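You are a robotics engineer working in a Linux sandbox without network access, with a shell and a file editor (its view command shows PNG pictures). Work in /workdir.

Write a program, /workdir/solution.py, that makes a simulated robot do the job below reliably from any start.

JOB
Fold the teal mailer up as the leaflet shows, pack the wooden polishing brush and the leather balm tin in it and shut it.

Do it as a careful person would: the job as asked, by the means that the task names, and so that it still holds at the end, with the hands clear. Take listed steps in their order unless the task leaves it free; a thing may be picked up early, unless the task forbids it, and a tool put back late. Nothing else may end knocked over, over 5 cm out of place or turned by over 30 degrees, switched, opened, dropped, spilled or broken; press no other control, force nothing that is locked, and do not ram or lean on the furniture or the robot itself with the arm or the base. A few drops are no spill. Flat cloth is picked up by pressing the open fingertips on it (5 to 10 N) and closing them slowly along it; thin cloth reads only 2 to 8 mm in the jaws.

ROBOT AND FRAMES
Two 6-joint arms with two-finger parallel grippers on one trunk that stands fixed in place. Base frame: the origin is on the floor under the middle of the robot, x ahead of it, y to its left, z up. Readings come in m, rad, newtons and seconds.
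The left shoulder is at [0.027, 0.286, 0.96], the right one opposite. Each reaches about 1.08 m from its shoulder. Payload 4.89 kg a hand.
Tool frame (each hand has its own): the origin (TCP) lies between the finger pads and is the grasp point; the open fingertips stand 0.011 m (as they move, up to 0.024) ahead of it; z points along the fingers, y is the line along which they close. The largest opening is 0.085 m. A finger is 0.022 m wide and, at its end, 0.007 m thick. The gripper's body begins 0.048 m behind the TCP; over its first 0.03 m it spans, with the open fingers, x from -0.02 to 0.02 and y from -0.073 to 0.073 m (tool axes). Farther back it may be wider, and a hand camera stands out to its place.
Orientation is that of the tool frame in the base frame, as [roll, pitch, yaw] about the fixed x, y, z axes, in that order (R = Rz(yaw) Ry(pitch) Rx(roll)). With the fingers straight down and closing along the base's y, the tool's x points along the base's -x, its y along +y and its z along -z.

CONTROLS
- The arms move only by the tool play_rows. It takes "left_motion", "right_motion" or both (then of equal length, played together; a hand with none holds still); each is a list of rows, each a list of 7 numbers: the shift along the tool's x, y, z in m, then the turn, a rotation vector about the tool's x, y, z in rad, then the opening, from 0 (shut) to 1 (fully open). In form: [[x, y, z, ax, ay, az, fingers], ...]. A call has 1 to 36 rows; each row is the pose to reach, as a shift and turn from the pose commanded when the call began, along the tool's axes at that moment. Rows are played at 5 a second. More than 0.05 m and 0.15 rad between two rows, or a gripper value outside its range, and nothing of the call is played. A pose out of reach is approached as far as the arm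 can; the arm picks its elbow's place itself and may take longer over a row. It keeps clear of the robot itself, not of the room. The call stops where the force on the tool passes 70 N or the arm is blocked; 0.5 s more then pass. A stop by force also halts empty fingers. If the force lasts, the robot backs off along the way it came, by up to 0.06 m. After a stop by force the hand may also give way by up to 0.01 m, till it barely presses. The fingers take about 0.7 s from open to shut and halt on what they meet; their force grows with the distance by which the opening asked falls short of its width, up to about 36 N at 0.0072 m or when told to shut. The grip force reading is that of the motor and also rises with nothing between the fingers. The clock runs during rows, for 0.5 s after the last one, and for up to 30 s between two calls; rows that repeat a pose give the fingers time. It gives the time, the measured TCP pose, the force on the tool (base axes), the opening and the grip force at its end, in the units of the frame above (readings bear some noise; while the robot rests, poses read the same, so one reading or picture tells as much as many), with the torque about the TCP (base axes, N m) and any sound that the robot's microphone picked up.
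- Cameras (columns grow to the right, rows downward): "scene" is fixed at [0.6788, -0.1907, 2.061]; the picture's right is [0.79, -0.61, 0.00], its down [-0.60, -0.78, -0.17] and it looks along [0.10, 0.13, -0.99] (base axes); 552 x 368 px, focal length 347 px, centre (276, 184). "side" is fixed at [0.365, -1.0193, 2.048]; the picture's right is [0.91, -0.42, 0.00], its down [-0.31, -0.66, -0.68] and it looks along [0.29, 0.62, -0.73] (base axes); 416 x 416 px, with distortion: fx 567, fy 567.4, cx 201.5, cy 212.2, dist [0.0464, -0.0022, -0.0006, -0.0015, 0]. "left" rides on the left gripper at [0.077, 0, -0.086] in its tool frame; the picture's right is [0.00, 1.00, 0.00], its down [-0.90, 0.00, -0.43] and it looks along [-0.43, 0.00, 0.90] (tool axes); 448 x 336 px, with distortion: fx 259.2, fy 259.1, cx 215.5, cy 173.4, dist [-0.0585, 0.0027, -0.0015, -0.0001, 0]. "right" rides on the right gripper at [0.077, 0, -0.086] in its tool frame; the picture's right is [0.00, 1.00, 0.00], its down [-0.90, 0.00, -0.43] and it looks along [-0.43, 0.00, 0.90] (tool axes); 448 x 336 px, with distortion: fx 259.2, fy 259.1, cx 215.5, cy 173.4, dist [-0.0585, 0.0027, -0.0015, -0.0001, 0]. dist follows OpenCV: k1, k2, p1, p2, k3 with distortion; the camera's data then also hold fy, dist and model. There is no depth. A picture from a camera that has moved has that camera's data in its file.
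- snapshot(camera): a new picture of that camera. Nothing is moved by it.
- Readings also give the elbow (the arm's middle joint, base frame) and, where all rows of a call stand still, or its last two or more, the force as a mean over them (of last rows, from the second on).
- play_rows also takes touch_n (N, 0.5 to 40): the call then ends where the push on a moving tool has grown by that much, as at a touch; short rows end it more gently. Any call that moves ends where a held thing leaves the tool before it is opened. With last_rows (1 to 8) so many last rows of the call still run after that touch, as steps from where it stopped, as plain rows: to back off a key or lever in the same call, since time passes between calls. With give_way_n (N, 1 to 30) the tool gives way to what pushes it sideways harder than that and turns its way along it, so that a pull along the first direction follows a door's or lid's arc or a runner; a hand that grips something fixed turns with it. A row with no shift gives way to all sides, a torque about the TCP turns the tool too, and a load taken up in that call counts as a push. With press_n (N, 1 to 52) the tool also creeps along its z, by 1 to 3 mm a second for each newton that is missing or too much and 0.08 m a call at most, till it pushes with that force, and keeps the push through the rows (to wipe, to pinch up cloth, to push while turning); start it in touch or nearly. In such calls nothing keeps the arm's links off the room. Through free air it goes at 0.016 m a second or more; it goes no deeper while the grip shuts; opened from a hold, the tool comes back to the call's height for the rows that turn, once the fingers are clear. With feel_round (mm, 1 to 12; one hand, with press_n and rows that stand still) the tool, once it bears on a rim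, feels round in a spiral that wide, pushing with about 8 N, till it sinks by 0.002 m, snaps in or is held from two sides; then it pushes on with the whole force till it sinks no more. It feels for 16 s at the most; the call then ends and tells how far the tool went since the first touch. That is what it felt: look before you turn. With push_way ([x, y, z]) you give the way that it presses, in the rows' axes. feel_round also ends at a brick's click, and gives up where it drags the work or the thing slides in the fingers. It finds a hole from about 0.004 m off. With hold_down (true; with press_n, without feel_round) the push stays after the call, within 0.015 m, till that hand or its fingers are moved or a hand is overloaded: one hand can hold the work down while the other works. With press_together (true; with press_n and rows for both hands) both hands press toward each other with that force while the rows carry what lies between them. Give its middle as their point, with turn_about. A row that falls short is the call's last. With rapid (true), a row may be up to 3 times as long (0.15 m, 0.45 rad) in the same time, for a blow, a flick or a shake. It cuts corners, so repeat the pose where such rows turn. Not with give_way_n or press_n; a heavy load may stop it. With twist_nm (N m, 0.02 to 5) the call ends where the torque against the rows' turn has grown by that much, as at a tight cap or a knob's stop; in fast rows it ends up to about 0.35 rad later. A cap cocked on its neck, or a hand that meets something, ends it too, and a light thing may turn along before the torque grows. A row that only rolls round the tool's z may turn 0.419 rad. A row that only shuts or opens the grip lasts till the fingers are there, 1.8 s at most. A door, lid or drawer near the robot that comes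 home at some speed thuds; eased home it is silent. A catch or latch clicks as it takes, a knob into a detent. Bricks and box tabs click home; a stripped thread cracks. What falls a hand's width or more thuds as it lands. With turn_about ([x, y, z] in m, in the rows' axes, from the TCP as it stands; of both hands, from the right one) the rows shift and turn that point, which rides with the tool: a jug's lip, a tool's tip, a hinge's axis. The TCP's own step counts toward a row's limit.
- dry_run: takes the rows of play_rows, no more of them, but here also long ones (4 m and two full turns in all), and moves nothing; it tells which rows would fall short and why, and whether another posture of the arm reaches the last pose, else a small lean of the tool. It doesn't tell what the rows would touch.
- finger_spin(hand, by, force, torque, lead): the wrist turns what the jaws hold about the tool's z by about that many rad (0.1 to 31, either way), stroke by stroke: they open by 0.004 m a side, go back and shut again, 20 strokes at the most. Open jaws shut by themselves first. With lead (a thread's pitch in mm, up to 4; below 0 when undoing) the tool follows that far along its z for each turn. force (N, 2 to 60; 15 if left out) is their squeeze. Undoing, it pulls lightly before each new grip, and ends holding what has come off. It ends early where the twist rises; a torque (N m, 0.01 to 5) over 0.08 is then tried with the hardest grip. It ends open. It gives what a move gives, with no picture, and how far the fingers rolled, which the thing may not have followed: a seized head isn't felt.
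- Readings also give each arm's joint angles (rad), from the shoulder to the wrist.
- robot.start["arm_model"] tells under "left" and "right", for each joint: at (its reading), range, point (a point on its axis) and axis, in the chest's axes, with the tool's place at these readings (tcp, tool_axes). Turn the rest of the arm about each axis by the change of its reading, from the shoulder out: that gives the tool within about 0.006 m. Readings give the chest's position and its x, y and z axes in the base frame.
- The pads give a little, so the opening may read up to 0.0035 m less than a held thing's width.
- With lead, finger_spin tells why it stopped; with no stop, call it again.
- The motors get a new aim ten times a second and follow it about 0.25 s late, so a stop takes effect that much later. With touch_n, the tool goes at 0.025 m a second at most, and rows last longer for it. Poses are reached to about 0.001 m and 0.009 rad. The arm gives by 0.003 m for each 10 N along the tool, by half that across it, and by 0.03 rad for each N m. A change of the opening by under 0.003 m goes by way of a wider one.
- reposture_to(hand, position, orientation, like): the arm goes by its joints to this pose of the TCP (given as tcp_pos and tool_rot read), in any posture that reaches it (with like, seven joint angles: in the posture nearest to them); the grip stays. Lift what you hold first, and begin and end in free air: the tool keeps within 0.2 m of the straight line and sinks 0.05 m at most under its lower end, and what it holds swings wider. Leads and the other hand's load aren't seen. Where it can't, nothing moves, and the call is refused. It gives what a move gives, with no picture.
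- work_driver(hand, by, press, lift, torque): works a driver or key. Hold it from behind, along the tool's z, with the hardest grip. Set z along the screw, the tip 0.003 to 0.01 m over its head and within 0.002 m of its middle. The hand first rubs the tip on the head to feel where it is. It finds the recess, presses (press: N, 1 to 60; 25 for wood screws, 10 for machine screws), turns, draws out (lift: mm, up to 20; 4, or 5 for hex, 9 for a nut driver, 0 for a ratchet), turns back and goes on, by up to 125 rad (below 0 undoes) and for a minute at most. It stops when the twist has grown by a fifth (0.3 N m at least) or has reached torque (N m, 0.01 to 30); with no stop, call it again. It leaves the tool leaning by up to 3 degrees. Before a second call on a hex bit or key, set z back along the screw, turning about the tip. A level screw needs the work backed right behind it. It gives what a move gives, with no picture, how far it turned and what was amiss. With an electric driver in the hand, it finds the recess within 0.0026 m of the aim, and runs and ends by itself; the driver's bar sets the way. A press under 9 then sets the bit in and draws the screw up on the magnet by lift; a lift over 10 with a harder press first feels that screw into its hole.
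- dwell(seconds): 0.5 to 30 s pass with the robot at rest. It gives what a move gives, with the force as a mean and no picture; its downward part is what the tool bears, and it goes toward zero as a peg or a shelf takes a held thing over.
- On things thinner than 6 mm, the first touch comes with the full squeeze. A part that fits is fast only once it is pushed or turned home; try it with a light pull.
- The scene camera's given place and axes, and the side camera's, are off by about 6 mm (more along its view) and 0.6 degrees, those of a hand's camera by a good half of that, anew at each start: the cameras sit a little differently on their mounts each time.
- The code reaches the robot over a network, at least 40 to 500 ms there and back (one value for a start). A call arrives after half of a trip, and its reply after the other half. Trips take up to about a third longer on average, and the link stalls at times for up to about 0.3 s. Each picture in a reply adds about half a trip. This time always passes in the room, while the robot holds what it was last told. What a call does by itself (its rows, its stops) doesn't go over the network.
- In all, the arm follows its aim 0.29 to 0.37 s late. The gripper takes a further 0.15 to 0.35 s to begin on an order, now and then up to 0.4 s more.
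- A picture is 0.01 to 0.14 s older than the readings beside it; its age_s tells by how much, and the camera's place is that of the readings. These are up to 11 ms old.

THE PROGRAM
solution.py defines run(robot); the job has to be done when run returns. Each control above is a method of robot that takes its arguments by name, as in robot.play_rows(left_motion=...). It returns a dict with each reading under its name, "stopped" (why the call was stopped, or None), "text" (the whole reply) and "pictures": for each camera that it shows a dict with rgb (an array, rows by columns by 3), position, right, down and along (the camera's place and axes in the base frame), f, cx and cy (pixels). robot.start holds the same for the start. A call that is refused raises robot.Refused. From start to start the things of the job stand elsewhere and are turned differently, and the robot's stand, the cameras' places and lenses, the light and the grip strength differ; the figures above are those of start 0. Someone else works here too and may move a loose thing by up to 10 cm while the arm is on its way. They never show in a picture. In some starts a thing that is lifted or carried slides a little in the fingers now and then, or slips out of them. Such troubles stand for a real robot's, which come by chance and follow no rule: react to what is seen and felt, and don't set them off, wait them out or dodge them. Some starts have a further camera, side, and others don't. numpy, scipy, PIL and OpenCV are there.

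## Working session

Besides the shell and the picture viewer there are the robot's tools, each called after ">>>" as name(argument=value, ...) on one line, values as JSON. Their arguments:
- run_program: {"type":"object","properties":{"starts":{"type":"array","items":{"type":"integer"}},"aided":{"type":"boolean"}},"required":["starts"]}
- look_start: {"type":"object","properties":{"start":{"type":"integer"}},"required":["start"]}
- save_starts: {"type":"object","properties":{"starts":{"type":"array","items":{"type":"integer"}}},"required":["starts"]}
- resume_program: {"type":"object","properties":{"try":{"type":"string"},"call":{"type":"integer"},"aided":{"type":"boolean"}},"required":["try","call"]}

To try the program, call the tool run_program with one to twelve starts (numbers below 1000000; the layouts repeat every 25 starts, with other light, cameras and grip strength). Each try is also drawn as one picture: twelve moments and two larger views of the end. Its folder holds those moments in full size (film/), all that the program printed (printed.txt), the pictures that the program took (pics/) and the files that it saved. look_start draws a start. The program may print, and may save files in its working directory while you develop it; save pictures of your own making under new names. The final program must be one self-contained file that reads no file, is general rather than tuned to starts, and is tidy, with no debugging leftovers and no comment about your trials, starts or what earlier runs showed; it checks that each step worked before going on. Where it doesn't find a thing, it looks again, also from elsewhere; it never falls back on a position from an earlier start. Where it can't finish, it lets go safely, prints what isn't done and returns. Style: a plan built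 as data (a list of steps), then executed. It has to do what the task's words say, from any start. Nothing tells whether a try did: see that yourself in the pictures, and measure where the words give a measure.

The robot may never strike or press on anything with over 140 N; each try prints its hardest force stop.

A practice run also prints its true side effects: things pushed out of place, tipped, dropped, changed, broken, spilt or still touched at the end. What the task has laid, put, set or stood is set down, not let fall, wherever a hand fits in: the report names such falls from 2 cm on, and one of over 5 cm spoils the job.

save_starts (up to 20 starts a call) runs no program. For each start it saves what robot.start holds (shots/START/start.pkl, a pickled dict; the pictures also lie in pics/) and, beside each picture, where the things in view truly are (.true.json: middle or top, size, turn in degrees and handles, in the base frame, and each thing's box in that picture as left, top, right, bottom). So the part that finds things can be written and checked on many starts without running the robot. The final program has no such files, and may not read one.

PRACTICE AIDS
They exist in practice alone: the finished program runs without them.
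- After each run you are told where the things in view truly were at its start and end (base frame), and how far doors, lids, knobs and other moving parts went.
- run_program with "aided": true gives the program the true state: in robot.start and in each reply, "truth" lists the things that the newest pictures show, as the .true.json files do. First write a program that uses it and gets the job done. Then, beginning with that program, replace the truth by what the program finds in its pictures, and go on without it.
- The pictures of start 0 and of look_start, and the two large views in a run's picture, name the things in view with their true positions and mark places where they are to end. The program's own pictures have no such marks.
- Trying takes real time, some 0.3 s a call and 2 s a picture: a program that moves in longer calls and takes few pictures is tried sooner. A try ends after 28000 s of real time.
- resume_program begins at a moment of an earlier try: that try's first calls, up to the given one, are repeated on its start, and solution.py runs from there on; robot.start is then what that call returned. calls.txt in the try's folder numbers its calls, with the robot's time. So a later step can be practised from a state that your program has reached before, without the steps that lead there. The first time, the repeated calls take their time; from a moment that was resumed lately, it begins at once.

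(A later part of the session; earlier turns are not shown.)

View /workdir/v/ends.png

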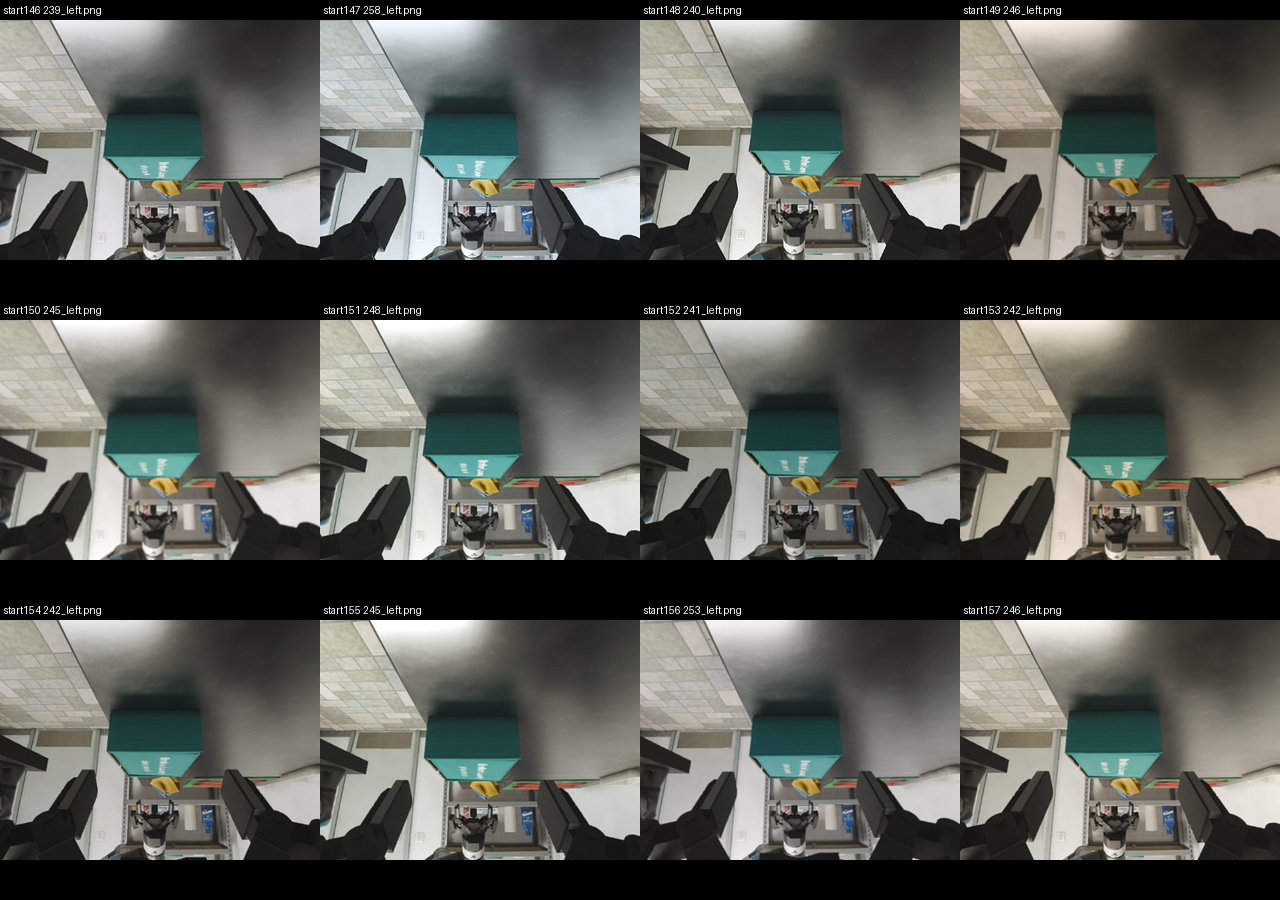

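>>> run_program(starts=[158,159,160,161,162,163,164,165,166,167,168,169])

```text
start 158: the program ran to its end; ended at 417 s after 212 calls; force stops 0; side effects: none; picture: runs/058_start158/film.png
truly, at the start (base frame, m): teal mailer middle [0.751, 0.015, 0.821], turned -126.0 degrees; wooden polishing brush middle [0.845, -0.383, 0.834], turned -69.0 degrees; teal mailer inside top [0.754, 0.013, 0.823], turned -126.0 degrees; leather balm tin middle [0.767, 0.271, 0.832], turned -85.0 degrees; teal mailer left front ear middle [0.75, 0.175, 0.821], turned to -0.0 degrees (shut 90.0, open 0.0); teal mailer right inner wall middle [0.63, -0.15, 0.821], turned to 0.0 degrees (shut 90.0, open 0.0); teal mailer front wall middle [0.673, 0.071, 0.821], turned to 0.0 degrees (shut 90.0, open 0.0); teal mailer right wall top middle [0.651, -0.122, 0.821], turned to 0.0 degrees (shut 90.0, open 0.0); teal mailer left wall top middle [0.85, 0.153, 0.821], turned to 0.0 degrees (shut 90.0, open 0.0); teal mailer left inner wall middle [0.871, 0.181, 0.821], turned to 0.0 degrees (shut 90.0, open 0.0); teal mailer left outer wall middle [0.83, 0.125, 0.821], turned to 0.0 degrees (shut 90.0, open 0.0); teal mailer right outer wall middle [0.671, -0.094, 0.821], turned to 0.0 degrees (shut 90.0, open 0.0); teal mailer right back ear middle [0.751, -0.144, 0.821], turned to 0.0 degrees (shut 90.0, open 0.0); teal mailer right front ear middle [0.599, -0.033, 0.821], turned to -0.0 degrees (shut 90.0, open 0.0); brush drawer middle [0.76, 0.345, 0.686], slid to 0.0 (shut 0.0, open 0.36)
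truly, at the end (base frame, m): teal mailer middle [0.671, -0.038, 0.821], turned -90.0 degrees; wooden polishing brush middle [0.675, -0.013, 0.837], turned -38.0 degrees; teal mailer inside top [0.675, -0.038, 0.823], turned -90.0 degrees; leather balm tin middle [0.694, -0.075, 0.835], turned -122.0 degrees; teal mailer left wall top middle [0.672, 0.062, 0.884], turned to 91.4 degrees (shut 90.0, open 0.0); teal mailer right wall top middle [0.671, -0.138, 0.884], turned to 92.3 degrees (shut 90.0, open 0.0); teal mailer left front ear middle [0.635, 0.062, 0.853], turned to 89.5 degrees (shut 90.0, open 0.0); teal mailer right front ear middle [0.634, -0.138, 0.853], turned to 89.5 degrees (shut 90.0, open 0.0); teal mailer left lid wing middle [0.672, 0.052, 0.859], turned to 95.1 degrees (shut 90.0, open 0.0); teal mailer right lid wing middle [0.671, -0.128, 0.859], turned to 95.2 degrees (shut 90.0, open 0.0); teal mailer left outer wall middle [0.672, 0.066, 0.853], turned to 89.6 degrees (shut 90.0, open 0.0); teal mailer left inner wall middle [0.672, 0.058, 0.853], turned to 87.9 degrees (shut 90.0, open 0.0); teal mailer lid middle [0.672, -0.038, 0.882], turned to 90.9 degrees (shut 90.0, open 0.0); teal mailer right outer wall middle [0.671, -0.142, 0.853], turned to 89.6 degrees (shut 90.0, open 0.0); teal mailer right inner wall middle [0.671, -0.134, 0.853], turned to 87.0 degrees (shut 90.0, open 0.0); teal mailer front wall middle [0.606, -0.038, 0.853], turned to 86.8 degrees (shut 90.0, open 0.0)
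truly, parts that move: teal mailer left front ear turns from 90 (shut) to 0 (open) degrees: -0 at the start, -1.8 to 155.2 on the way, 89.5 at the end; teal mailer right inner wall turns from 90 (shut) to 0 (open) degrees: 0 at the start, 0 to 109.6 on the way, 87 at the end; teal mailer front wall turns from 90 (shut) to 0 (open) degrees: 0 at the start, -4.3 to 135.3 on the way, 86.8 at the end; teal mailer right wall top turns from 90 (shut) to 0 (open) degrees: 0 at the start, 0 to 98 on the way, 92.3 at the end; teal mailer left wall top turns from 90 (shut) to 0 (open) degrees: 0 at the start, 0 to 94.1 on the way, 91.4 at the end; teal mailer left inner wall turns from 90 (shut) to 0 (open) degrees: 0 at the start, 0 to 109.1 on the way, 87.9 at the end; teal mailer left outer wall turns from 90 (shut) to 0 (open) degrees: 0 at the start, 0 to 96.2 on the way, 89.6 at the end; teal mailer right outer wall turns from 90 (shut) to 0 (open) degrees: 0 at the start, 0 to 90.4 on the way, 89.6 at the end
The mailer is folded, packed and shut.

start 159: the program ran to its end; ended at 414 s after 216 calls; force stops 0; side effects: none; picture: runs/058_start159/film.png
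truly, at the start (base frame, m): teal mailer middle [0.73, -0.089, 0.821], turned -89.0 degrees; wooden polishing brush middle [0.785, -0.373, 0.834], turned -78.0 degrees; teal mailer inside top [0.734, -0.089, 0.823], turned -89.0 degrees; leather balm tin middle [0.757, 0.315, 0.832], turned -65.0 degrees; teal mailer left front ear middle [0.633, 0.037, 0.821], turned to -0.0 degrees (shut 90.0, open 0.0); teal mailer right front ear middle [0.638, -0.22, 0.821], turned to -0.0 degrees (shut 90.0, open 0.0); teal mailer right wall top middle [0.733, -0.259, 0.821], turned to 0.0 degrees (shut 90.0, open 0.0); teal mailer right outer wall middle [0.733, -0.224, 0.821], turned to 0.0 degrees (shut 90.0, open 0.0); teal mailer left inner wall middle [0.726, 0.115, 0.821], turned to 0.0 degrees (shut 90.0, open 0.0); teal mailer right inner wall middle [0.734, -0.293, 0.821], turned to 0.0 degrees (shut 90.0, open 0.0); teal mailer left wall top middle [0.726, 0.081, 0.821], turned to 0.0 degrees (shut 90.0, open 0.0); teal mailer left outer wall middle [0.727, 0.046, 0.821], turned to 0.0 degrees (shut 90.0, open 0.0); teal mailer front wall middle [0.635, -0.091, 0.821], turned to 0.0 degrees (shut 90.0, open 0.0); teal mailer right back ear middle [0.827, -0.216, 0.821], turned to 0.0 degrees (shut 90.0, open 0.0); teal mailer left back ear middle [0.821, 0.041, 0.821], turned to 0.0 degrees (shut 90.0, open 0.0); teal mailer back wall middle [0.825, -0.087, 0.821], turned to -0.0 degrees (shut 90.0, open 0.0)
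truly, at the end (base frame, m): teal mailer middle [0.676, -0.04, 0.821], turned -89.0 degrees; wooden polishing brush middle [0.68, -0.019, 0.837], turned -36.0 degrees; teal mailer inside top [0.68, -0.04, 0.823], turned -89.0 degrees; leather balm tin middle [0.7, -0.077, 0.835], turned -99.0 degrees; teal mailer left wall top middle [0.674, 0.06, 0.884], turned to 91.0 degrees (shut 90.0, open 0.0); teal mailer right wall top middle [0.678, -0.14, 0.884], turned to 92.4 degrees (shut 90.0, open 0.0); teal mailer left front ear middle [0.637, 0.059, 0.853], turned to 89.5 degrees (shut 90.0, open 0.0); teal mailer right front ear middle [0.641, -0.141, 0.853], turned to 89.5 degrees (shut 90.0, open 0.0); teal mailer left lid wing middle [0.674, 0.05, 0.859], turned to 94.8 degrees (shut 90.0, open 0.0); teal mailer left outer wall middle [0.674, 0.063, 0.853], turned to 89.6 degrees (shut 90.0, open 0.0); teal mailer left inner wall middle [0.674, 0.056, 0.853], turned to 88.3 degrees (shut 90.0, open 0.0); teal mailer right lid wing middle [0.678, -0.13, 0.859], turned to 94.8 degrees (shut 90.0, open 0.0); teal mailer lid middle [0.676, -0.04, 0.882], turned to 90.9 degrees (shut 90.0, open 0.0); teal mailer right outer wall middle [0.678, -0.144, 0.853], turned to 89.6 degrees (shut 90.0, open 0.0); teal mailer right inner wall middle [0.678, -0.137, 0.853], turned to 86.9 degrees (shut 90.0, open 0.0); teal mailer front wall middle [0.61, -0.042, 0.853], turned to 87.3 degrees (shut 90.0, open 0.0)
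truly, parts that move: teal mailer left front ear turns from 90 (shut) to 0 (open) degrees: -0 at the start, -0.5 to 154.7 on the way, 89.5 at the end; teal mailer right front ear turns from 90 (shut) to 0 (open) degrees: -0 at the start, -0.5 to 155.2 on the way, 89.5 at the end; teal mailer right wall top turns from 90 (shut) to 0 (open) degrees: 0 at the start, 0 to 97.9 on the way, 92.4 at the end; teal mailer right outer wall turns from 90 (shut) to 0 (open) degrees: 0 at the start, 0 to 90.4 on the way, 89.6 at the end; teal mailer left inner wall turns from 90 (shut) to 0 (open) degrees: 0 at the start, 0 to 110.7 on the way, 88.3 at the end; teal mailer right inner wall turns from 90 (shut) to 0 (open) degrees: 0 at the start, 0 to 109 on the way, 86.9 at the end; teal mailer left wall top turns from 90 (shut) to 0 (open) degrees: 0 at the start, 0 to 94.8 on the way, 91 at the end; teal mailer left outer wall turns from 90 (shut) to 0 (open) degrees: 0 at the start, 0 to 94.7 on the way, 89.6 at the end
The mailer is folded, packed and shut.

start 160: the program ran to its end; ended at 445 s after 229 calls; force stops 0; side effects: none; picture: runs/058_start160/film.png
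truly, at the start (base frame, m): teal mailer middle [0.715, -0.022, 0.821], turned -103.0 degrees; wooden polishing brush middle [0.746, -0.352, 0.834], turned -105.0 degrees; teal mailer inside top [0.719, -0.023, 0.823], turned -103.0 degrees; leather balm tin middle [0.782, 0.301, 0.832], turned -92.0 degrees; teal mailer right front ear middle [0.594, -0.126, 0.821], turned to -0.0 degrees (shut 90.0, open 0.0); teal mailer left front ear middle [0.652, 0.125, 0.821], turned to -0.0 degrees (shut 90.0, open 0.0); teal mailer right inner wall middle [0.668, -0.221, 0.821], turned to 0.0 degrees (shut 90.0, open 0.0); teal mailer right wall top middle [0.676, -0.187, 0.821], turned to 0.0 degrees (shut 90.0, open 0.0); teal mailer right outer wall middle [0.684, -0.153, 0.821], turned to 0.0 degrees (shut 90.0, open 0.0); teal mailer front wall middle [0.622, 0.0, 0.821], turned to 0.0 degrees (shut 90.0, open 0.0); teal mailer left outer wall middle [0.745, 0.11, 0.821], turned to 0.0 degrees (shut 90.0, open 0.0); teal mailer left wall top middle [0.753, 0.143, 0.821], turned to 0.0 degrees (shut 90.0, open 0.0); teal mailer left inner wall middle [0.761, 0.177, 0.821], turned to 0.0 degrees (shut 90.0, open 0.0); teal mailer right back ear middle [0.777, -0.169, 0.821], turned to 0.0 degrees (shut 90.0, open 0.0); teal mailer left back ear middle [0.836, 0.082, 0.821], turned to 0.0 degrees (shut 90.0, open 0.0)
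truly, at the end (base frame, m): teal mailer middle [0.674, -0.04, 0.821], turned -89.0 degrees; wooden polishing brush middle [0.677, -0.018, 0.837], turned -36.0 degrees; teal mailer inside top [0.678, -0.04, 0.823], turned -89.0 degrees; leather balm tin middle [0.699, -0.078, 0.835], turned -128.0 degrees; teal mailer left wall top middle [0.673, 0.06, 0.884], turned to 91.9 degrees (shut 90.0, open 0.0); teal mailer right wall top middle [0.675, -0.14, 0.884], turned to 92.5 degrees (shut 90.0, open 0.0); teal mailer left front ear middle [0.636, 0.059, 0.853], turned to 89.5 degrees (shut 90.0, open 0.0); teal mailer right front ear middle [0.638, -0.141, 0.853], turned to 89.5 degrees (shut 90.0, open 0.0); teal mailer left lid wing middle [0.673, 0.05, 0.859], turned to 94.8 degrees (shut 90.0, open 0.0); teal mailer right lid wing middle [0.675, -0.13, 0.859], turned to 95.3 degrees (shut 90.0, open 0.0); teal mailer left outer wall middle [0.673, 0.063, 0.853], turned to 89.6 degrees (shut 90.0, open 0.0); teal mailer left inner wall middle [0.673, 0.056, 0.853], turned to 87.4 degrees (shut 90.0, open 0.0); teal mailer right outer wall middle [0.675, -0.144, 0.853], turned to 89.6 degrees (shut 90.0, open 0.0); teal mailer lid middle [0.674, -0.04, 0.882], turned to 90.9 degrees (shut 90.0, open 0.0); teal mailer right inner wall middle [0.675, -0.137, 0.853], turned to 86.8 degrees (shut 90.0, open 0.0); teal mailer front wall middle [0.609, -0.041, 0.853], turned to 87.1 degrees (shut 90.0, open 0.0)
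truly, parts that move: teal mailer right front ear turns from 90 (shut) to 0 (open) degrees: -0 at the start, -2 to 155.2 on the way, 89.5 at the end; teal mailer left front ear turns from 90 (shut) to 0 (open) degrees: -0 at the start, -2 to 155.6 on the way, 89.5 at the end; teal mailer right inner wall turns from 90 (shut) to 0 (open) degrees: 0 at the start, 0 to 109.2 on the way, 86.8 at the end; teal mailer right wall top turns from 90 (shut) to 0 (open) degrees: 0 at the start, 0 to 98.4 on the way, 92.5 at the end; teal mailer right outer wall turns from 90 (shut) to 0 (open) degrees: 0 at the start, 0 to 90.4 on the way, 89.6 at the end; teal mailer front wall turns from 90 (shut) to 0 (open) degrees: 0 at the start, -4.2 to 135.3 on the way, 87.1 at the end; teal mailer left outer wall turns from 90 (shut) to 0 (open) degrees: 0 at the start, -0.2 to 96.4 on the way, 89.6 at the end; teal mailer left wall top turns from 90 (shut) to 0 (open) degrees: 0 at the start, 0 to 98.1 on the way, 91.9 at the end
Trying to pack the polishing brush: stopped in row 12 (right hand): the held thing left the tool; the wooden polishing brush does not lie well in the mailer.
The mailer is folded, packed and shut.

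start 161: the program ran to its end; ended at 444 s after 214 calls; force stops 0; side effects: none; picture: runs/058_start161/film.png
truly, at the start (base frame, m): teal mailer middle [0.743, -0.029, 0.821], turned -105.0 degrees; wooden polishing brush middle [0.761, -0.392, 0.834], turned -81.0 degrees; teal mailer inside top [0.746, -0.03, 0.823], turned -105.0 degrees; leather balm tin middle [0.762, 0.261, 0.832], turned -78.0 degrees; teal mailer left front ear middle [0.686, 0.121, 0.821], turned to -0.0 degrees (shut 90.0, open 0.0); teal mailer right front ear middle [0.618, -0.127, 0.821], turned to -0.0 degrees (shut 90.0, open 0.0); teal mailer right inner wall middle [0.688, -0.225, 0.821], turned to 0.0 degrees (shut 90.0, open 0.0); teal mailer front wall middle [0.651, -0.003, 0.821], turned to 0.0 degrees (shut 90.0, open 0.0); teal mailer right wall top middle [0.697, -0.192, 0.821], turned to 0.0 degrees (shut 90.0, open 0.0); teal mailer right outer wall middle [0.707, -0.159, 0.821], turned to 0.0 degrees (shut 90.0, open 0.0); teal mailer left outer wall middle [0.778, 0.102, 0.821], turned to 0.0 degrees (shut 90.0, open 0.0); teal mailer left wall top middle [0.788, 0.135, 0.821], turned to 0.0 degrees (shut 90.0, open 0.0); teal mailer left inner wall middle [0.797, 0.168, 0.821], turned to 0.0 degrees (shut 90.0, open 0.0); teal mailer right back ear middle [0.799, -0.178, 0.821], turned to 0.0 degrees (shut 90.0, open 0.0)
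truly, at the end (base frame, m): teal mailer middle [0.668, -0.041, 0.821], turned -90.0 degrees; wooden polishing brush middle [0.672, -0.018, 0.837], turned -38.0 degrees; teal mailer inside top [0.672, -0.041, 0.823], turned -90.0 degrees; leather balm tin middle [0.692, -0.079, 0.835], turned -114.0 degrees; teal mailer left wall top middle [0.667, 0.059, 0.884], turned to 92.4 degrees (shut 90.0, open 0.0); teal mailer right wall top middle [0.668, -0.142, 0.884], turned to 92.0 degrees (shut 90.0, open 0.0); teal mailer left front ear middle [0.631, 0.059, 0.853], turned to 89.5 degrees (shut 90.0, open 0.0); teal mailer right front ear middle [0.631, -0.142, 0.853], turned to 89.5 degrees (shut 90.0, open 0.0); teal mailer left lid wing middle [0.667, 0.048, 0.859], turned to 95.5 degrees (shut 90.0, open 0.0); teal mailer right lid wing middle [0.668, -0.131, 0.859], turned to 95.6 degrees (shut 90.0, open 0.0); teal mailer left outer wall middle [0.667, 0.062, 0.853], turned to 89.6 degrees (shut 90.0, open 0.0); teal mailer right outer wall middle [0.668, -0.145, 0.853], turned to 89.6 degrees (shut 90.0, open 0.0); teal mailer left inner wall middle [0.667, 0.055, 0.853], turned to 87.0 degrees (shut 90.0, open 0.0); teal mailer right inner wall middle [0.668, -0.138, 0.853], turned to 87.4 degrees (shut 90.0, open 0.0); teal mailer lid middle [0.668, -0.041, 0.882], turned to 90.9 degrees (shut 90.0, open 0.0); teal mailer front wall middle [0.602, -0.042, 0.853], turned to 87.3 degrees (shut 90.0, open 0.0)
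truly, parts that move: teal mailer left front ear turns from 90 (shut) to 0 (open) degrees: -0 at the start, -1.6 to 154.4 on the way, 89.5 at the end; teal mailer right front ear turns from 90 (shut) to 0 (open) degrees: -0 at the start, -1.6 to 153.7 on the way, 89.5 at the end; teal mailer right inner wall turns from 90 (shut) to 0 (open) degrees: 0 at the start, 0 to 109.4 on the way, 87.4 at the end; teal mailer front wall turns from 90 (shut) to 0 (open) degrees: 0 at the start, -4.8 to 135.1 on the way, 87.3 at the end; teal mailer right wall top turns from 90 (shut) to 0 (open) degrees: 0 at the start, 0 to 98.7 on the way, 92 at the end; teal mailer right outer wall turns from 90 (shut) to 0 (open) degrees: 0 at the start, 0 to 90.4 on the way, 89.6 at the end; teal mailer left outer wall turns from 90 (shut) to 0 (open) degrees: 0 at the start, 0 to 96.1 on the way, 89.6 at the end; teal mailer left wall top turns from 90 (shut) to 0 (open) degrees: 0 at the start, 0 to 95 on the way, 92.4 at the end
The mailer is folded, packed and shut.

start 162: the program ran to its end; ended at 427 s after 213 calls; force stops 0; side effects: none; picture: runs/058_start162/film.png
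truly, at the start (base frame, m): teal mailer middle [0.763, -0.035, 0.821], turned -58.0 degrees; wooden polishing brush middle [0.749, -0.339, 0.834], turned -98.0 degrees; teal mailer inside top [0.766, -0.033, 0.823], turned -58.0 degrees; leather balm tin middle [0.803, 0.273, 0.832], turned -79.0 degrees; teal mailer left inner wall middle [0.655, 0.139, 0.821], turned to 0.0 degrees (shut 90.0, open 0.0); teal mailer left wall top middle [0.673, 0.11, 0.821], turned to 0.0 degrees (shut 90.0, open 0.0); teal mailer left front ear middle [0.615, 0.025, 0.821], turned to -0.0 degrees (shut 90.0, open 0.0); teal mailer left outer wall middle [0.692, 0.08, 0.821], turned to 0.0 degrees (shut 90.0, open 0.0); teal mailer right front ear middle [0.75, -0.194, 0.821], turned to -0.0 degrees (shut 90.0, open 0.0); teal mailer left back ear middle [0.775, 0.124, 0.821], turned to 0.0 degrees (shut 90.0, open 0.0); yellow polishing cloth middle [0.741, -0.625, 0.842]; teal mailer right inner wall middle [0.87, -0.209, 0.821], turned to 0.0 degrees (shut 90.0, open 0.0); teal mailer right wall top middle [0.852, -0.179, 0.821], turned to 0.0 degrees (shut 90.0, open 0.0); teal mailer front wall middle [0.682, -0.085, 0.821], turned to 0.0 degrees (shut 90.0, open 0.0); teal mailer right outer wall middle [0.834, -0.15, 0.821], turned to 0.0 degrees (shut 90.0, open 0.0); teal mailer left lid wing middle [0.864, 0.164, 0.821], turned to 0.0 degrees (shut 90.0, open 0.0)
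truly, at the end (base frame, m): teal mailer middle [0.672, -0.039, 0.821], turned -91.0 degrees; wooden polishing brush middle [0.677, -0.016, 0.837], turned -39.0 degrees; teal mailer inside top [0.676, -0.039, 0.823], turned -91.0 degrees; leather balm tin middle [0.694, -0.076, 0.835], turned -116.0 degrees; teal mailer left wall top middle [0.673, 0.062, 0.884], turned to 91.4 degrees (shut 90.0, open 0.0); teal mailer right wall top middle [0.67, -0.139, 0.884], turned to 92.9 degrees (shut 90.0, open 0.0); teal mailer left front ear middle [0.637, 0.062, 0.853], turned to 89.5 degrees (shut 90.0, open 0.0); teal mailer right front ear middle [0.633, -0.138, 0.853], turned to 89.5 degrees (shut 90.0, open 0.0); teal mailer left lid wing middle [0.673, 0.051, 0.859], turned to 95.4 degrees (shut 90.0, open 0.0); teal mailer right lid wing middle [0.67, -0.128, 0.859], turned to 95.3 degrees (shut 90.0, open 0.0); teal mailer left outer wall middle [0.674, 0.065, 0.853], turned to 89.6 degrees (shut 90.0, open 0.0); teal mailer right outer wall middle [0.67, -0.142, 0.853], turned to 89.6 degrees (shut 90.0, open 0.0); teal mailer left inner wall middle [0.673, 0.058, 0.853], turned to 87.9 degrees (shut 90.0, open 0.0); teal mailer lid middle [0.672, -0.039, 0.882], turned to 90.9 degrees (shut 90.0, open 0.0); teal mailer right inner wall middle [0.67, -0.135, 0.853], turned to 86.5 degrees (shut 90.0, open 0.0); teal mailer front wall middle [0.606, -0.038, 0.853], turned to 87.0 degrees (shut 90.0, open 0.0)
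truly, parts that move: teal mailer left inner wall turns from 90 (shut) to 0 (open) degrees: 0 at the start, 0 to 108.7 on the way, 87.9 at the end; teal mailer left wall top turns from 90 (shut) to 0 (open) degrees: 0 at the start, 0 to 98 on the way, 91.4 at the end; teal mailer left front ear turns from 90 (shut) to 0 (open) degrees: -0 at the start, -1.5 to 154.7 on the way, 89.5 at the end; teal mailer left outer wall turns from 90 (shut) to 0 (open) degrees: 0 at the start, -0.1 to 96.6 on the way, 89.6 at the end; teal mailer right front ear turns from 90 (shut) to 0 (open) degrees: -0 at the start, -1.5 to 154.9 on the way, 89.5 at the end; teal mailer left back ear turns from 90 (shut) to 0 (open) degrees: 0 at the start, -4.2 to 151.8 on the way, 89.6 at the end; teal mailer right inner wall turns from 90 (shut) to 0 (open) degrees: 0 at the start, 0 to 109.7 on the way, 86.5 at the end; teal mailer right wall top turns from 90 (shut) to 0 (open) degrees: 0 at the start, 0 to 98.2 on the way, 92.9 at the end
The mailer is folded, packed and shut.

start 163: the program ran to its end; ended at 481 s after 210 calls; force stops 0; side effects: none; picture: runs/058_start163/film.png
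truly, at the start (base frame, m): teal mailer middle [0.714, -0.06, 0.821], turned -98.0 degrees; wooden polishing brush middle [0.765, -0.376, 0.834], turned -109.0 degrees; teal mailer inside top [0.718, -0.06, 0.823], turned -98.0 degrees; leather balm tin middle [0.768, 0.291, 0.832], turned -84.0 degrees; teal mailer left inner wall middle [0.744, 0.142, 0.821], turned to 0.0 degrees (shut 90.0, open 0.0); teal mailer left front ear middle [0.64, 0.081, 0.821], turned to -0.0 degrees (shut 90.0, open 0.0); teal mailer left wall top middle [0.739, 0.108, 0.821], turned to 0.0 degrees (shut 90.0, open 0.0); teal mailer left outer wall middle [0.734, 0.074, 0.821], turned to 0.0 degrees (shut 90.0, open 0.0); teal mailer right inner wall middle [0.685, -0.262, 0.821], turned to 0.0 degrees (shut 90.0, open 0.0); teal mailer right wall top middle [0.69, -0.228, 0.821], turned to 0.0 degrees (shut 90.0, open 0.0); yellow polishing cloth middle [0.741, -0.625, 0.842]; teal mailer right outer wall middle [0.695, -0.193, 0.821], turned to 0.0 degrees (shut 90.0, open 0.0); teal mailer left back ear middle [0.826, 0.054, 0.821], turned to 0.0 degrees (shut 90.0, open 0.0); teal mailer right front ear middle [0.603, -0.174, 0.821], turned to -0.0 degrees (shut 90.0, open 0.0); teal mailer right back ear middle [0.789, -0.201, 0.821], turned to 0.0 degrees (shut 90.0, open 0.0); teal mailer front wall middle [0.62, -0.046, 0.821], turned to 0.0 degrees (shut 90.0, open 0.0)
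truly, at the end (base frame, m): teal mailer middle [0.675, -0.041, 0.821], turned -89.0 degrees; wooden polishing brush middle [0.68, -0.018, 0.837], turned -37.0 degrees; teal mailer inside top [0.679, -0.041, 0.823], turned -89.0 degrees; leather balm tin middle [0.699, -0.078, 0.835], turned -119.0 degrees; teal mailer right wall top middle [0.676, -0.142, 0.884], turned to 92.2 degrees (shut 90.0, open 0.0); teal mailer left wall top middle [0.674, 0.059, 0.884], turned to 92.4 degrees (shut 90.0, open 0.0); teal mailer right front ear middle [0.64, -0.142, 0.853], turned to 89.5 degrees (shut 90.0, open 0.0); teal mailer left front ear middle [0.637, 0.058, 0.853], turned to 89.5 degrees (shut 90.0, open 0.0); teal mailer right lid wing middle [0.676, -0.131, 0.859], turned to 94.8 degrees (shut 90.0, open 0.0); teal mailer left lid wing middle [0.673, 0.048, 0.859], turned to 95.2 degrees (shut 90.0, open 0.0); teal mailer lid middle [0.675, -0.041, 0.882], turned to 90.9 degrees (shut 90.0, open 0.0); teal mailer right outer wall middle [0.676, -0.145, 0.853], turned to 89.6 degrees (shut 90.0, open 0.0); teal mailer right inner wall middle [0.676, -0.138, 0.853], turned to 87.1 degrees (shut 90.0, open 0.0); teal mailer left outer wall middle [0.673, 0.062, 0.853], turned to 89.6 degrees (shut 90.0, open 0.0); teal mailer left inner wall middle [0.674, 0.055, 0.853], turned to 87.0 degrees (shut 90.0, open 0.0); teal mailer front wall middle [0.609, -0.042, 0.853], turned to 87.2 degrees (shut 90.0, open 0.0)
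truly, parts that move: teal mailer left inner wall turns from 90 (shut) to 0 (open) degrees: 0 at the start, 0 to 108 on the way, 87 at the end; teal mailer left front ear turns from 90 (shut) to 0 (open) degrees: -0 at the start, -1 to 153.8 on the way, 89.5 at the end; teal mailer left wall top turns from 90 (shut) to 0 (open) degrees: 0 at the start, 0 to 98.2 on the way, 92.4 at the end; teal mailer left outer wall turns from 90 (shut) to 0 (open) degrees: 0 at the start, 0 to 96.3 on the way, 89.6 at the end; teal mailer right inner wall turns from 90 (shut) to 0 (open) degrees: 0 at the start, 0 to 109.2 on the way, 87.1 at the end; teal mailer right wall top turns from 90 (shut) to 0 (open) degrees: 0 at the start, 0 to 98.7 on the way, 92.2 at the end; teal mailer right outer wall turns from 90 (shut) to 0 (open) degrees: 0 at the start, 0 to 90.4 on the way, 89.6 at the end; teal mailer left back ear turns from 90 (shut) to 0 (open) degrees: 0 at the start, -3.9 to 150.2 on the way, 89.6 at the end
The mailer is folded, packed and shut.

start 164: the program ran to its end; ended at 466 s after 215 calls; force stops 0; side effects: none; picture: runs/058_start164/film.png
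truly, at the start (base frame, m): teal mailer middle [0.735, -0.012, 0.821], turned -62.0 degrees; wooden polishing brush middle [0.828, -0.391, 0.834], turned -126.0 degrees; teal mailer inside top [0.739, -0.011, 0.823], turned -62.0 degrees; leather balm tin middle [0.774, 0.295, 0.832], turned -51.0 degrees; teal mailer right front ear middle [0.714, -0.17, 0.821], turned to -0.0 degrees (shut 90.0, open 0.0); teal mailer front wall middle [0.652, -0.058, 0.821], turned to 0.0 degrees (shut 90.0, open 0.0); teal mailer right wall top middle [0.816, -0.162, 0.821], turned to 0.0 degrees (shut 90.0, open 0.0); teal mailer right inner wall middle [0.833, -0.192, 0.821], turned to 0.0 degrees (shut 90.0, open 0.0); teal mailer right outer wall middle [0.8, -0.131, 0.821], turned to 0.0 degrees (shut 90.0, open 0.0); teal mailer left inner wall middle [0.638, 0.167, 0.821], turned to 0.0 degrees (shut 90.0, open 0.0); teal mailer left wall top middle [0.655, 0.137, 0.821], turned to 0.0 degrees (shut 90.0, open 0.0); teal mailer left front ear middle [0.591, 0.056, 0.821], turned to -0.0 degrees (shut 90.0, open 0.0); teal mailer left outer wall middle [0.671, 0.106, 0.821], turned to 0.0 degrees (shut 90.0, open 0.0); lace drawer middle [0.76, -0.217, 0.686], slid to 0.0 (shut 0.0, open 0.36); teal mailer right back ear middle [0.88, -0.081, 0.821], turned to 0.0 degrees (shut 90.0, open 0.0); yellow polishing cloth middle [0.741, -0.625, 0.842]
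truly, at the end (base frame, m): teal mailer middle [0.674, -0.037, 0.821], turned -90.0 degrees; wooden polishing brush middle [0.676, -0.014, 0.837], turned -38.0 degrees; teal mailer inside top [0.678, -0.037, 0.823], turned -90.0 degrees; leather balm tin middle [0.696, -0.075, 0.835], turned -87.0 degrees; teal mailer left wall top middle [0.673, 0.063, 0.884], turned to 92.3 degrees (shut 90.0, open 0.0); teal mailer right wall top middle [0.674, -0.137, 0.884], turned to 92.7 degrees (shut 90.0, open 0.0); teal mailer left front ear middle [0.637, 0.063, 0.853], turned to 89.6 degrees (shut 90.0, open 0.0); teal mailer right front ear middle [0.638, -0.137, 0.853], turned to 89.6 degrees (shut 90.0, open 0.0); teal mailer left lid wing middle [0.673, 0.053, 0.859], turned to 95.2 degrees (shut 90.0, open 0.0); teal mailer right lid wing middle [0.674, -0.127, 0.859], turned to 93.9 degrees (shut 90.0, open 0.0); teal mailer left outer wall middle [0.673, 0.067, 0.853], turned to 89.6 degrees (shut 90.0, open 0.0); teal mailer right outer wall middle [0.674, -0.14, 0.853], turned to 89.6 degrees (shut 90.0, open 0.0); teal mailer left inner wall middle [0.673, 0.06, 0.853], turned to 87.1 degrees (shut 90.0, open 0.0); teal mailer right inner wall middle [0.674, -0.133, 0.853], turned to 86.6 degrees (shut 90.0, open 0.0); teal mailer lid middle [0.674, -0.037, 0.882], turned to 90.9 degrees (shut 90.0, open 0.0); teal mailer front wall middle [0.608, -0.037, 0.853], turned to 88.1 degrees (shut 90.0, open 0.0)
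truly, parts that move: teal mailer right front ear turns from 90 (shut) to 0 (open) degrees: -0 at the start, -0.1 to 157.4 on the way, 89.6 at the end; teal mailer front wall turns from 90 (shut) to 0 (open) degrees: 0 at the start, -4.1 to 134 on the way, 88.1 at the end; teal mailer right wall top turns from 90 (shut) to 0 (open) degrees: 0 at the start, 0 to 98.7 on the way, 92.7 at the end; teal mailer right inner wall turns from 90 (shut) to 0 (open) degrees: 0 at the start, 0 to 106.7 on the way, 86.6 at the end; teal mailer right outer wall turns from 90 (shut) to 0 (open) degrees: 0 at the start, 0 to 90.4 on the way, 89.6 at the end; teal mailer left inner wall turns from 90 (shut) to 0 (open) degrees: 0 at the start, 0 to 109.4 on the way, 87.1 at the end; teal mailer left wall top turns from 90 (shut) to 0 (open) degrees: 0 at the start, 0 to 97.9 on the way, 92.3 at the end; teal mailer left front ear turns from 90 (shut) to 0 (open) degrees: -0 at the start, -0.3 to 154.2 on the way, 89.6 at the end
The mailer is folded, packed and shut.

start 165: the program ran to its end; ended at 542 s after 226 calls; force stops 0; side effects: none; picture: runs/058_start165/film.png
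truly, at the start (base frame, m): teal mailer middle [0.743, -0.028, 0.821], turned -75.0 degrees; wooden polishing brush middle [0.852, -0.338, 0.834], turned -90.0 degrees; teal mailer inside top [0.747, -0.027, 0.823], turned -75.0 degrees; leather balm tin middle [0.787, 0.31, 0.832], turned -107.0 degrees; teal mailer right front ear middle [0.685, -0.177, 0.821], turned to -0.0 degrees (shut 90.0, open 0.0); teal mailer right inner wall middle [0.795, -0.226, 0.821], turned to 0.0 degrees (shut 90.0, open 0.0); teal mailer right wall top middle [0.787, -0.193, 0.821], turned to 0.0 degrees (shut 90.0, open 0.0); teal mailer left front ear middle [0.62, 0.072, 0.821], turned to -0.0 degrees (shut 90.0, open 0.0); teal mailer left inner wall middle [0.691, 0.169, 0.821], turned to 0.0 degrees (shut 90.0, open 0.0); teal mailer right outer wall middle [0.778, -0.159, 0.821], turned to 0.0 degrees (shut 90.0, open 0.0); teal mailer left wall top middle [0.7, 0.136, 0.821], turned to 0.0 degrees (shut 90.0, open 0.0); teal mailer left outer wall middle [0.709, 0.102, 0.821], turned to 0.0 degrees (shut 90.0, open 0.0); teal mailer front wall middle [0.651, -0.053, 0.821], turned to 0.0 degrees (shut 90.0, open 0.0); yellow polishing cloth middle [0.741, -0.625, 0.842]; teal mailer right back ear middle [0.867, -0.129, 0.821], turned to 0.0 degrees (shut 90.0, open 0.0); teal mailer left back ear middle [0.802, 0.12, 0.821], turned to 0.0 degrees (shut 90.0, open 0.0)
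truly, at the end (base frame, m): teal mailer middle [0.673, -0.04, 0.821], turned -90.0 degrees; wooden polishing brush middle [0.678, -0.018, 0.837], turned -38.0 degrees; teal mailer inside top [0.677, -0.04, 0.823], turned -90.0 degrees; leather balm tin middle [0.697, -0.078, 0.835], turned -142.0 degrees; teal mailer left wall top middle [0.672, 0.06, 0.884], turned to 92.0 degrees (shut 90.0, open 0.0); teal mailer right wall top middle [0.674, -0.141, 0.884], turned to 92.7 degrees (shut 90.0, open 0.0); teal mailer left front ear middle [0.636, 0.059, 0.853], turned to 89.5 degrees (shut 90.0, open 0.0); teal mailer right front ear middle [0.637, -0.141, 0.853], turned to 89.5 degrees (shut 90.0, open 0.0); teal mailer left lid wing middle [0.672, 0.049, 0.859], turned to 95.6 degrees (shut 90.0, open 0.0); teal mailer right lid wing middle [0.673, -0.13, 0.859], turned to 95.6 degrees (shut 90.0, open 0.0); teal mailer left outer wall middle [0.672, 0.063, 0.853], turned to 89.6 degrees (shut 90.0, open 0.0); teal mailer left inner wall middle [0.672, 0.056, 0.853], turned to 87.3 degrees (shut 90.0, open 0.0); teal mailer right outer wall middle [0.674, -0.144, 0.853], turned to 89.6 degrees (shut 90.0, open 0.0); teal mailer lid middle [0.673, -0.04, 0.882], turned to 90.9 degrees (shut 90.0, open 0.0); teal mailer right inner wall middle [0.674, -0.137, 0.853], turned to 86.7 degrees (shut 90.0, open 0.0); teal mailer front wall middle [0.608, -0.041, 0.853], turned to 87.8 degrees (shut 90.0, open 0.0)
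truly, parts that move: teal mailer right front ear turns from 90 (shut) to 0 (open) degrees: -0 at the start, -2.5 to 154.5 on the way, 89.5 at the end; teal mailer right inner wall turns from 90 (shut) to 0 (open) degrees: 0 at the start, 0 to 108.2 on the way, 86.7 at the end; teal mailer right wall top turns from 90 (shut) to 0 (open) degrees: 0 at the start, 0 to 98.3 on the way, 92.7 at the end; teal mailer left front ear turns from 90 (shut) to 0 (open) degrees: -0 at the start, -2.5 to 155.8 on the way, 89.5 at the end; teal mailer left inner wall turns from 90 (shut) to 0 (open) degrees: 0 at the start, 0 to 109.2 on the way, 87.3 at the end; teal mailer right outer wall turns from 90 (shut) to 0 (open) degrees: 0 at the start, 0 to 90.4 on the way, 89.6 at the end; teal mailer left wall top turns from 90 (shut) to 0 (open) degrees: 0 at the start, 0 to 94.5 on the way, 92 at the end; teal mailer left outer wall turns from 90 (shut) to 0 (open) degrees: 0 at the start, 0 to 96.3 on the way, 89.6 at the end
Trying to pack the balm tin: the leather balm tin is not squarely in the jaws; the leather balm tin does not lie well in the mailer.
The mailer is folded, packed and shut.

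start 166: the program ran to its end; ended at 521 s after 224 calls; force stops 1, the hardest at 70 N; side effects: none; picture: runs/058_start166/film.png
truly, at the start (base frame, m): teal mailer middle [0.755, 0.004, 0.821], turned -123.0 degrees; wooden polishing brush middle [0.743, -0.344, 0.834], turned -104.0 degrees; teal mailer inside top [0.758, 0.001, 0.823], turned -123.0 degrees; leather balm tin middle [0.783, 0.281, 0.832], turned -93.0 degrees; teal mailer left front ear middle [0.746, 0.163, 0.821], turned to -0.0 degrees (shut 90.0, open 0.0); teal mailer front wall middle [0.675, 0.056, 0.821], turned to 0.0 degrees (shut 90.0, open 0.0); teal mailer right inner wall middle [0.643, -0.168, 0.821], turned to 0.0 degrees (shut 90.0, open 0.0); teal mailer right wall top middle [0.662, -0.139, 0.821], turned to 0.0 degrees (shut 90.0, open 0.0); teal mailer right back ear middle [0.763, -0.156, 0.821], turned to 0.0 degrees (shut 90.0, open 0.0); teal mailer left outer wall middle [0.828, 0.117, 0.821], turned to 0.0 degrees (shut 90.0, open 0.0); teal mailer left wall top middle [0.847, 0.146, 0.821], turned to 0.0 degrees (shut 90.0, open 0.0); teal mailer right outer wall middle [0.681, -0.11, 0.821], turned to 0.0 degrees (shut 90.0, open 0.0); teal mailer right lid wing middle [0.851, -0.197, 0.821], turned to 0.0 degrees (shut 90.0, open 0.0); teal mailer left inner wall middle [0.866, 0.175, 0.821], turned to 0.0 degrees (shut 90.0, open 0.0); yellow polishing cloth middle [0.741, -0.625, 0.842]; teal mailer right front ear middle [0.605, -0.053, 0.821], turned to -0.0 degrees (shut 90.0, open 0.0)
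truly, at the end (base frame, m): teal mailer middle [0.674, -0.028, 0.821], turned -90.0 degrees; wooden polishing brush middle [0.678, -0.007, 0.837], turned -38.0 degrees; teal mailer inside top [0.678, -0.028, 0.823], turned -90.0 degrees; leather balm tin middle [0.697, -0.066, 0.835], turned -130.0 degrees; teal mailer left wall top middle [0.674, 0.072, 0.884], turned to 92.2 degrees (shut 90.0, open 0.0); teal mailer right wall top middle [0.674, -0.128, 0.884], turned to 92.6 degrees (shut 90.0, open 0.0); teal mailer right front ear middle [0.638, -0.128, 0.852], turned to 89.6 degrees (shut 90.0, open 0.0); teal mailer left front ear middle [0.638, 0.072, 0.852], turned to 89.6 degrees (shut 90.0, open 0.0); teal mailer left lid wing middle [0.674, 0.062, 0.859], turned to 95.6 degrees (shut 90.0, open 0.0); teal mailer right lid wing middle [0.674, -0.118, 0.859], turned to 95.2 degrees (shut 90.0, open 0.0); teal mailer right outer wall middle [0.674, -0.131, 0.853], turned to 89.6 degrees (shut 90.0, open 0.0); teal mailer left outer wall middle [0.674, 0.076, 0.853], turned to 89.6 degrees (shut 90.0, open 0.0); teal mailer left inner wall middle [0.674, 0.068, 0.853], turned to 87.2 degrees (shut 90.0, open 0.0); teal mailer right inner wall middle [0.674, -0.124, 0.853], turned to 86.8 degrees (shut 90.0, open 0.0); teal mailer lid middle [0.674, -0.028, 0.882], turned to 90.9 degrees (shut 90.0, open 0.0); teal mailer front wall middle [0.609, -0.028, 0.853], turned to 88.8 degrees (shut 90.0, open 0.0)
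truly, parts that move: teal mailer left front ear turns from 90 (shut) to 0 (open) degrees: -0 at the start, -2.1 to 153.9 on the way, 89.6 at the end; teal mailer front wall turns from 90 (shut) to 0 (open) degrees: 0 at the start, -4.2 to 135.4 on the way, 88.8 at the end; teal mailer right inner wall turns from 90 (shut) to 0 (open) degrees: 0 at the start, 0 to 109.7 on the way, 86.8 at the end; teal mailer right wall top turns from 90 (shut) to 0 (open) degrees: 0 at the start, 0 to 98.5 on the way, 92.6 at the end; teal mailer right back ear turns from 90 (shut) to 0 (open) degrees: 0 at the start, -1.1 to 151.1 on the way, 89.6 at the end; teal mailer left outer wall turns from 90 (shut) to 0 (open) degrees: 0 at the start, 0 to 96.1 on the way, 89.6 at the end; teal mailer left wall top turns from 90 (shut) to 0 (open) degrees: 0 at the start, 0 to 94.9 on the way, 92.2 at the end; teal mailer right outer wall turns from 90 (shut) to 0 (open) degrees: 0 at the start, 0 to 90.4 on the way, 89.6 at the end
Trying to lock the right side wall: stopped in row 13 (left hand): the force on the tool passed its limit at 70 N (the readings are from after the stop); the right outer wall stands at 43 degrees; the right wall top stands at 2 degrees; the right inner wall stands at 1 degrees.
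The mailer is folded, packed and shut.

start 167: the program ran to its end; ended at 446 s after 234 calls; force stops 0; side effects: none; picture: runs/058_start167/film.png
truly, at the start (base frame, m): teal mailer middle [0.736, -0.068, 0.821], turned -108.0 degrees; wooden polishing brush middle [0.841, -0.388, 0.834], turned -76.0 degrees; teal mailer inside top [0.74, -0.069, 0.823], turned -108.0 degrees; leather balm tin middle [0.758, 0.287, 0.832], turned -113.0 degrees; teal mailer right inner wall middle [0.674, -0.263, 0.821], turned to 0.0 degrees (shut 90.0, open 0.0); teal mailer left front ear middle [0.685, 0.083, 0.821], turned to -0.0 degrees (shut 90.0, open 0.0); teal mailer right wall top middle [0.685, -0.23, 0.821], turned to 0.0 degrees (shut 90.0, open 0.0); teal mailer right outer wall middle [0.695, -0.197, 0.821], turned to 0.0 degrees (shut 90.0, open 0.0); teal mailer right front ear middle [0.607, -0.162, 0.821], turned to -0.0 degrees (shut 90.0, open 0.0); teal mailer front wall middle [0.645, -0.039, 0.821], turned to 0.0 degrees (shut 90.0, open 0.0); teal mailer right back ear middle [0.787, -0.219, 0.821], turned to 0.0 degrees (shut 90.0, open 0.0); teal mailer left wall top middle [0.787, 0.094, 0.821], turned to 0.0 degrees (shut 90.0, open 0.0); teal mailer left inner wall middle [0.798, 0.127, 0.821], turned to 0.0 degrees (shut 90.0, open 0.0); teal mailer left outer wall middle [0.777, 0.061, 0.821], turned to 0.0 degrees (shut 90.0, open 0.0); yellow polishing cloth middle [0.741, -0.625, 0.842]; teal mailer right lid wing middle [0.883, -0.236, 0.821], turned to 0.0 degrees (shut 90.0, open 0.0)
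truly, at the end (base frame, m): teal mailer middle [0.672, -0.046, 0.821], turned -91.0 degrees; wooden polishing brush middle [0.677, -0.023, 0.837], turned -39.0 degrees; teal mailer inside top [0.676, -0.046, 0.823], turned -91.0 degrees; leather balm tin middle [0.695, -0.084, 0.835], turned 177.0 degrees; teal mailer right wall top middle [0.67, -0.146, 0.884], turned to 92.4 degrees (shut 90.0, open 0.0); teal mailer left wall top middle [0.674, 0.054, 0.884], turned to 91.3 degrees (shut 90.0, open 0.0); teal mailer right front ear middle [0.633, -0.145, 0.853], turned to 89.5 degrees (shut 90.0, open 0.0); teal mailer left front ear middle [0.637, 0.055, 0.853], turned to 89.5 degrees (shut 90.0, open 0.0); teal mailer right lid wing middle [0.67, -0.136, 0.859], turned to 95.0 degrees (shut 90.0, open 0.0); teal mailer left lid wing middle [0.674, 0.044, 0.859], turned to 95.0 degrees (shut 90.0, open 0.0); teal mailer right outer wall middle [0.67, -0.149, 0.853], turned to 89.6 degrees (shut 90.0, open 0.0); teal mailer right inner wall middle [0.67, -0.142, 0.853], turned to 86.9 degrees (shut 90.0, open 0.0); teal mailer lid middle [0.672, -0.046, 0.882], turned to 90.9 degrees (shut 90.0, open 0.0); teal mailer left outer wall middle [0.674, 0.058, 0.853], turned to 89.6 degrees (shut 90.0, open 0.0); teal mailer left inner wall middle [0.674, 0.05, 0.853], turned to 88.1 degrees (shut 90.0, open 0.0); teal mailer front wall middle [0.606, -0.045, 0.853], turned to 86.8 degrees (shut 90.0, open 0.0)
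truly, parts that move: teal mailer right inner wall turns from 90 (shut) to 0 (open) degrees: 0 at the start, 0 to 110.1 on the way, 86.9 at the end; teal mailer left front ear turns from 90 (shut) to 0 (open) degrees: -0 at the start, -2 to 154.5 on the way, 89.5 at the end; teal mailer right wall top turns from 90 (shut) to 0 (open) degrees: 0 at the start, 0 to 98.6 on the way, 92.4 at the end; teal mailer right outer wall turns from 90 (shut) to 0 (open) degrees: 0 at the start, 0 to 90.4 on the way, 89.6 at the end; teal mailer right front ear turns from 90 (shut) to 0 (open) degrees: -0 at the start, -2 to 154.6 on the way, 89.5 at the end; teal mailer front wall turns from 90 (shut) to 0 (open) degrees: 0 at the start, -4.1 to 135.4 on the way, 86.8 at the end; teal mailer right back ear turns from 90 (shut) to 0 (open) degrees: 0 at the start, -1.1 to 150.7 on the way, 89.6 at the end; teal mailer left wall top turns from 90 (shut) to 0 (open) degrees: 0 at the start, 0 to 94.8 on the way, 91.3 at the end
Trying to pack the balm tin: stopped in row 6 (left hand): the held thing left the tool; the leather balm tin does not lie well in the mailer.
The mailer is folded, packed and shut.

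start 168: the program ran to its end; ended at 440 s after 208 calls; force stops 0; side effects: none; picture: runs/058_start168/film.png
truly, at the start (base frame, m): teal mailer middle [0.763, -0.023, 0.821], turned -115.0 degrees; wooden polishing brush middle [0.785, -0.373, 0.834], turned -60.0 degrees; teal mailer inside top [0.766, -0.024, 0.823], turned -115.0 degrees; leather balm tin middle [0.782, 0.277, 0.832], turned -126.0 degrees; teal mailer right inner wall middle [0.678, -0.208, 0.821], turned to 0.0 degrees (shut 90.0, open 0.0); teal mailer right wall top middle [0.692, -0.177, 0.821], turned to 0.0 degrees (shut 90.0, open 0.0); teal mailer right outer wall middle [0.707, -0.146, 0.821], turned to 0.0 degrees (shut 90.0, open 0.0); teal mailer right front ear middle [0.624, -0.101, 0.821], turned to -0.0 degrees (shut 90.0, open 0.0); teal mailer right back ear middle [0.795, -0.179, 0.821], turned to 0.0 degrees (shut 90.0, open 0.0); teal mailer front wall middle [0.676, 0.017, 0.821], turned to 0.0 degrees (shut 90.0, open 0.0); teal mailer right lid wing middle [0.888, -0.207, 0.821], turned to 0.0 degrees (shut 90.0, open 0.0); teal mailer back wall middle [0.85, -0.062, 0.821], turned to -0.0 degrees (shut 90.0, open 0.0); teal mailer left front ear middle [0.73, 0.133, 0.821], turned to -0.0 degrees (shut 90.0, open 0.0); lace drawer middle [0.76, -0.217, 0.686], slid to 0.0 (shut 0.0, open 0.36); teal mailer lid middle [0.935, -0.101, 0.821], turned to 0.0 degrees (shut 90.0, open 0.0); teal mailer left outer wall middle [0.819, 0.1, 0.821], turned to 0.0 degrees (shut 90.0, open 0.0)
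truly, at the end (base frame, m): teal mailer middle [0.674, -0.04, 0.821], turned -89.0 degrees; wooden polishing brush middle [0.679, -0.016, 0.837], turned -37.0 degrees; teal mailer inside top [0.678, -0.04, 0.823], turned -89.0 degrees; leather balm tin middle [0.697, -0.077, 0.835], turned -161.0 degrees; teal mailer left wall top middle [0.673, 0.06, 0.884], turned to 91.9 degrees (shut 90.0, open 0.0); teal mailer right wall top middle [0.676, -0.141, 0.884], turned to 92.3 degrees (shut 90.0, open 0.0); teal mailer right front ear middle [0.639, -0.141, 0.853], turned to 89.5 degrees (shut 90.0, open 0.0); teal mailer left front ear middle [0.636, 0.059, 0.853], turned to 89.5 degrees (shut 90.0, open 0.0); teal mailer left lid wing middle [0.673, 0.049, 0.859], turned to 95.5 degrees (shut 90.0, open 0.0); teal mailer right lid wing middle [0.675, -0.13, 0.859], turned to 95.7 degrees (shut 90.0, open 0.0); teal mailer left outer wall middle [0.672, 0.063, 0.853], turned to 89.6 degrees (shut 90.0, open 0.0); teal mailer right outer wall middle [0.676, -0.144, 0.853], turned to 89.6 degrees (shut 90.0, open 0.0); teal mailer left inner wall middle [0.673, 0.056, 0.853], turned to 87.5 degrees (shut 90.0, open 0.0); teal mailer right inner wall middle [0.676, -0.137, 0.853], turned to 87.1 degrees (shut 90.0, open 0.0); teal mailer lid middle [0.674, -0.04, 0.882], turned to 90.9 degrees (shut 90.0, open 0.0); teal mailer front wall middle [0.609, -0.042, 0.853], turned to 87.3 degrees (shut 90.0, open 0.0)
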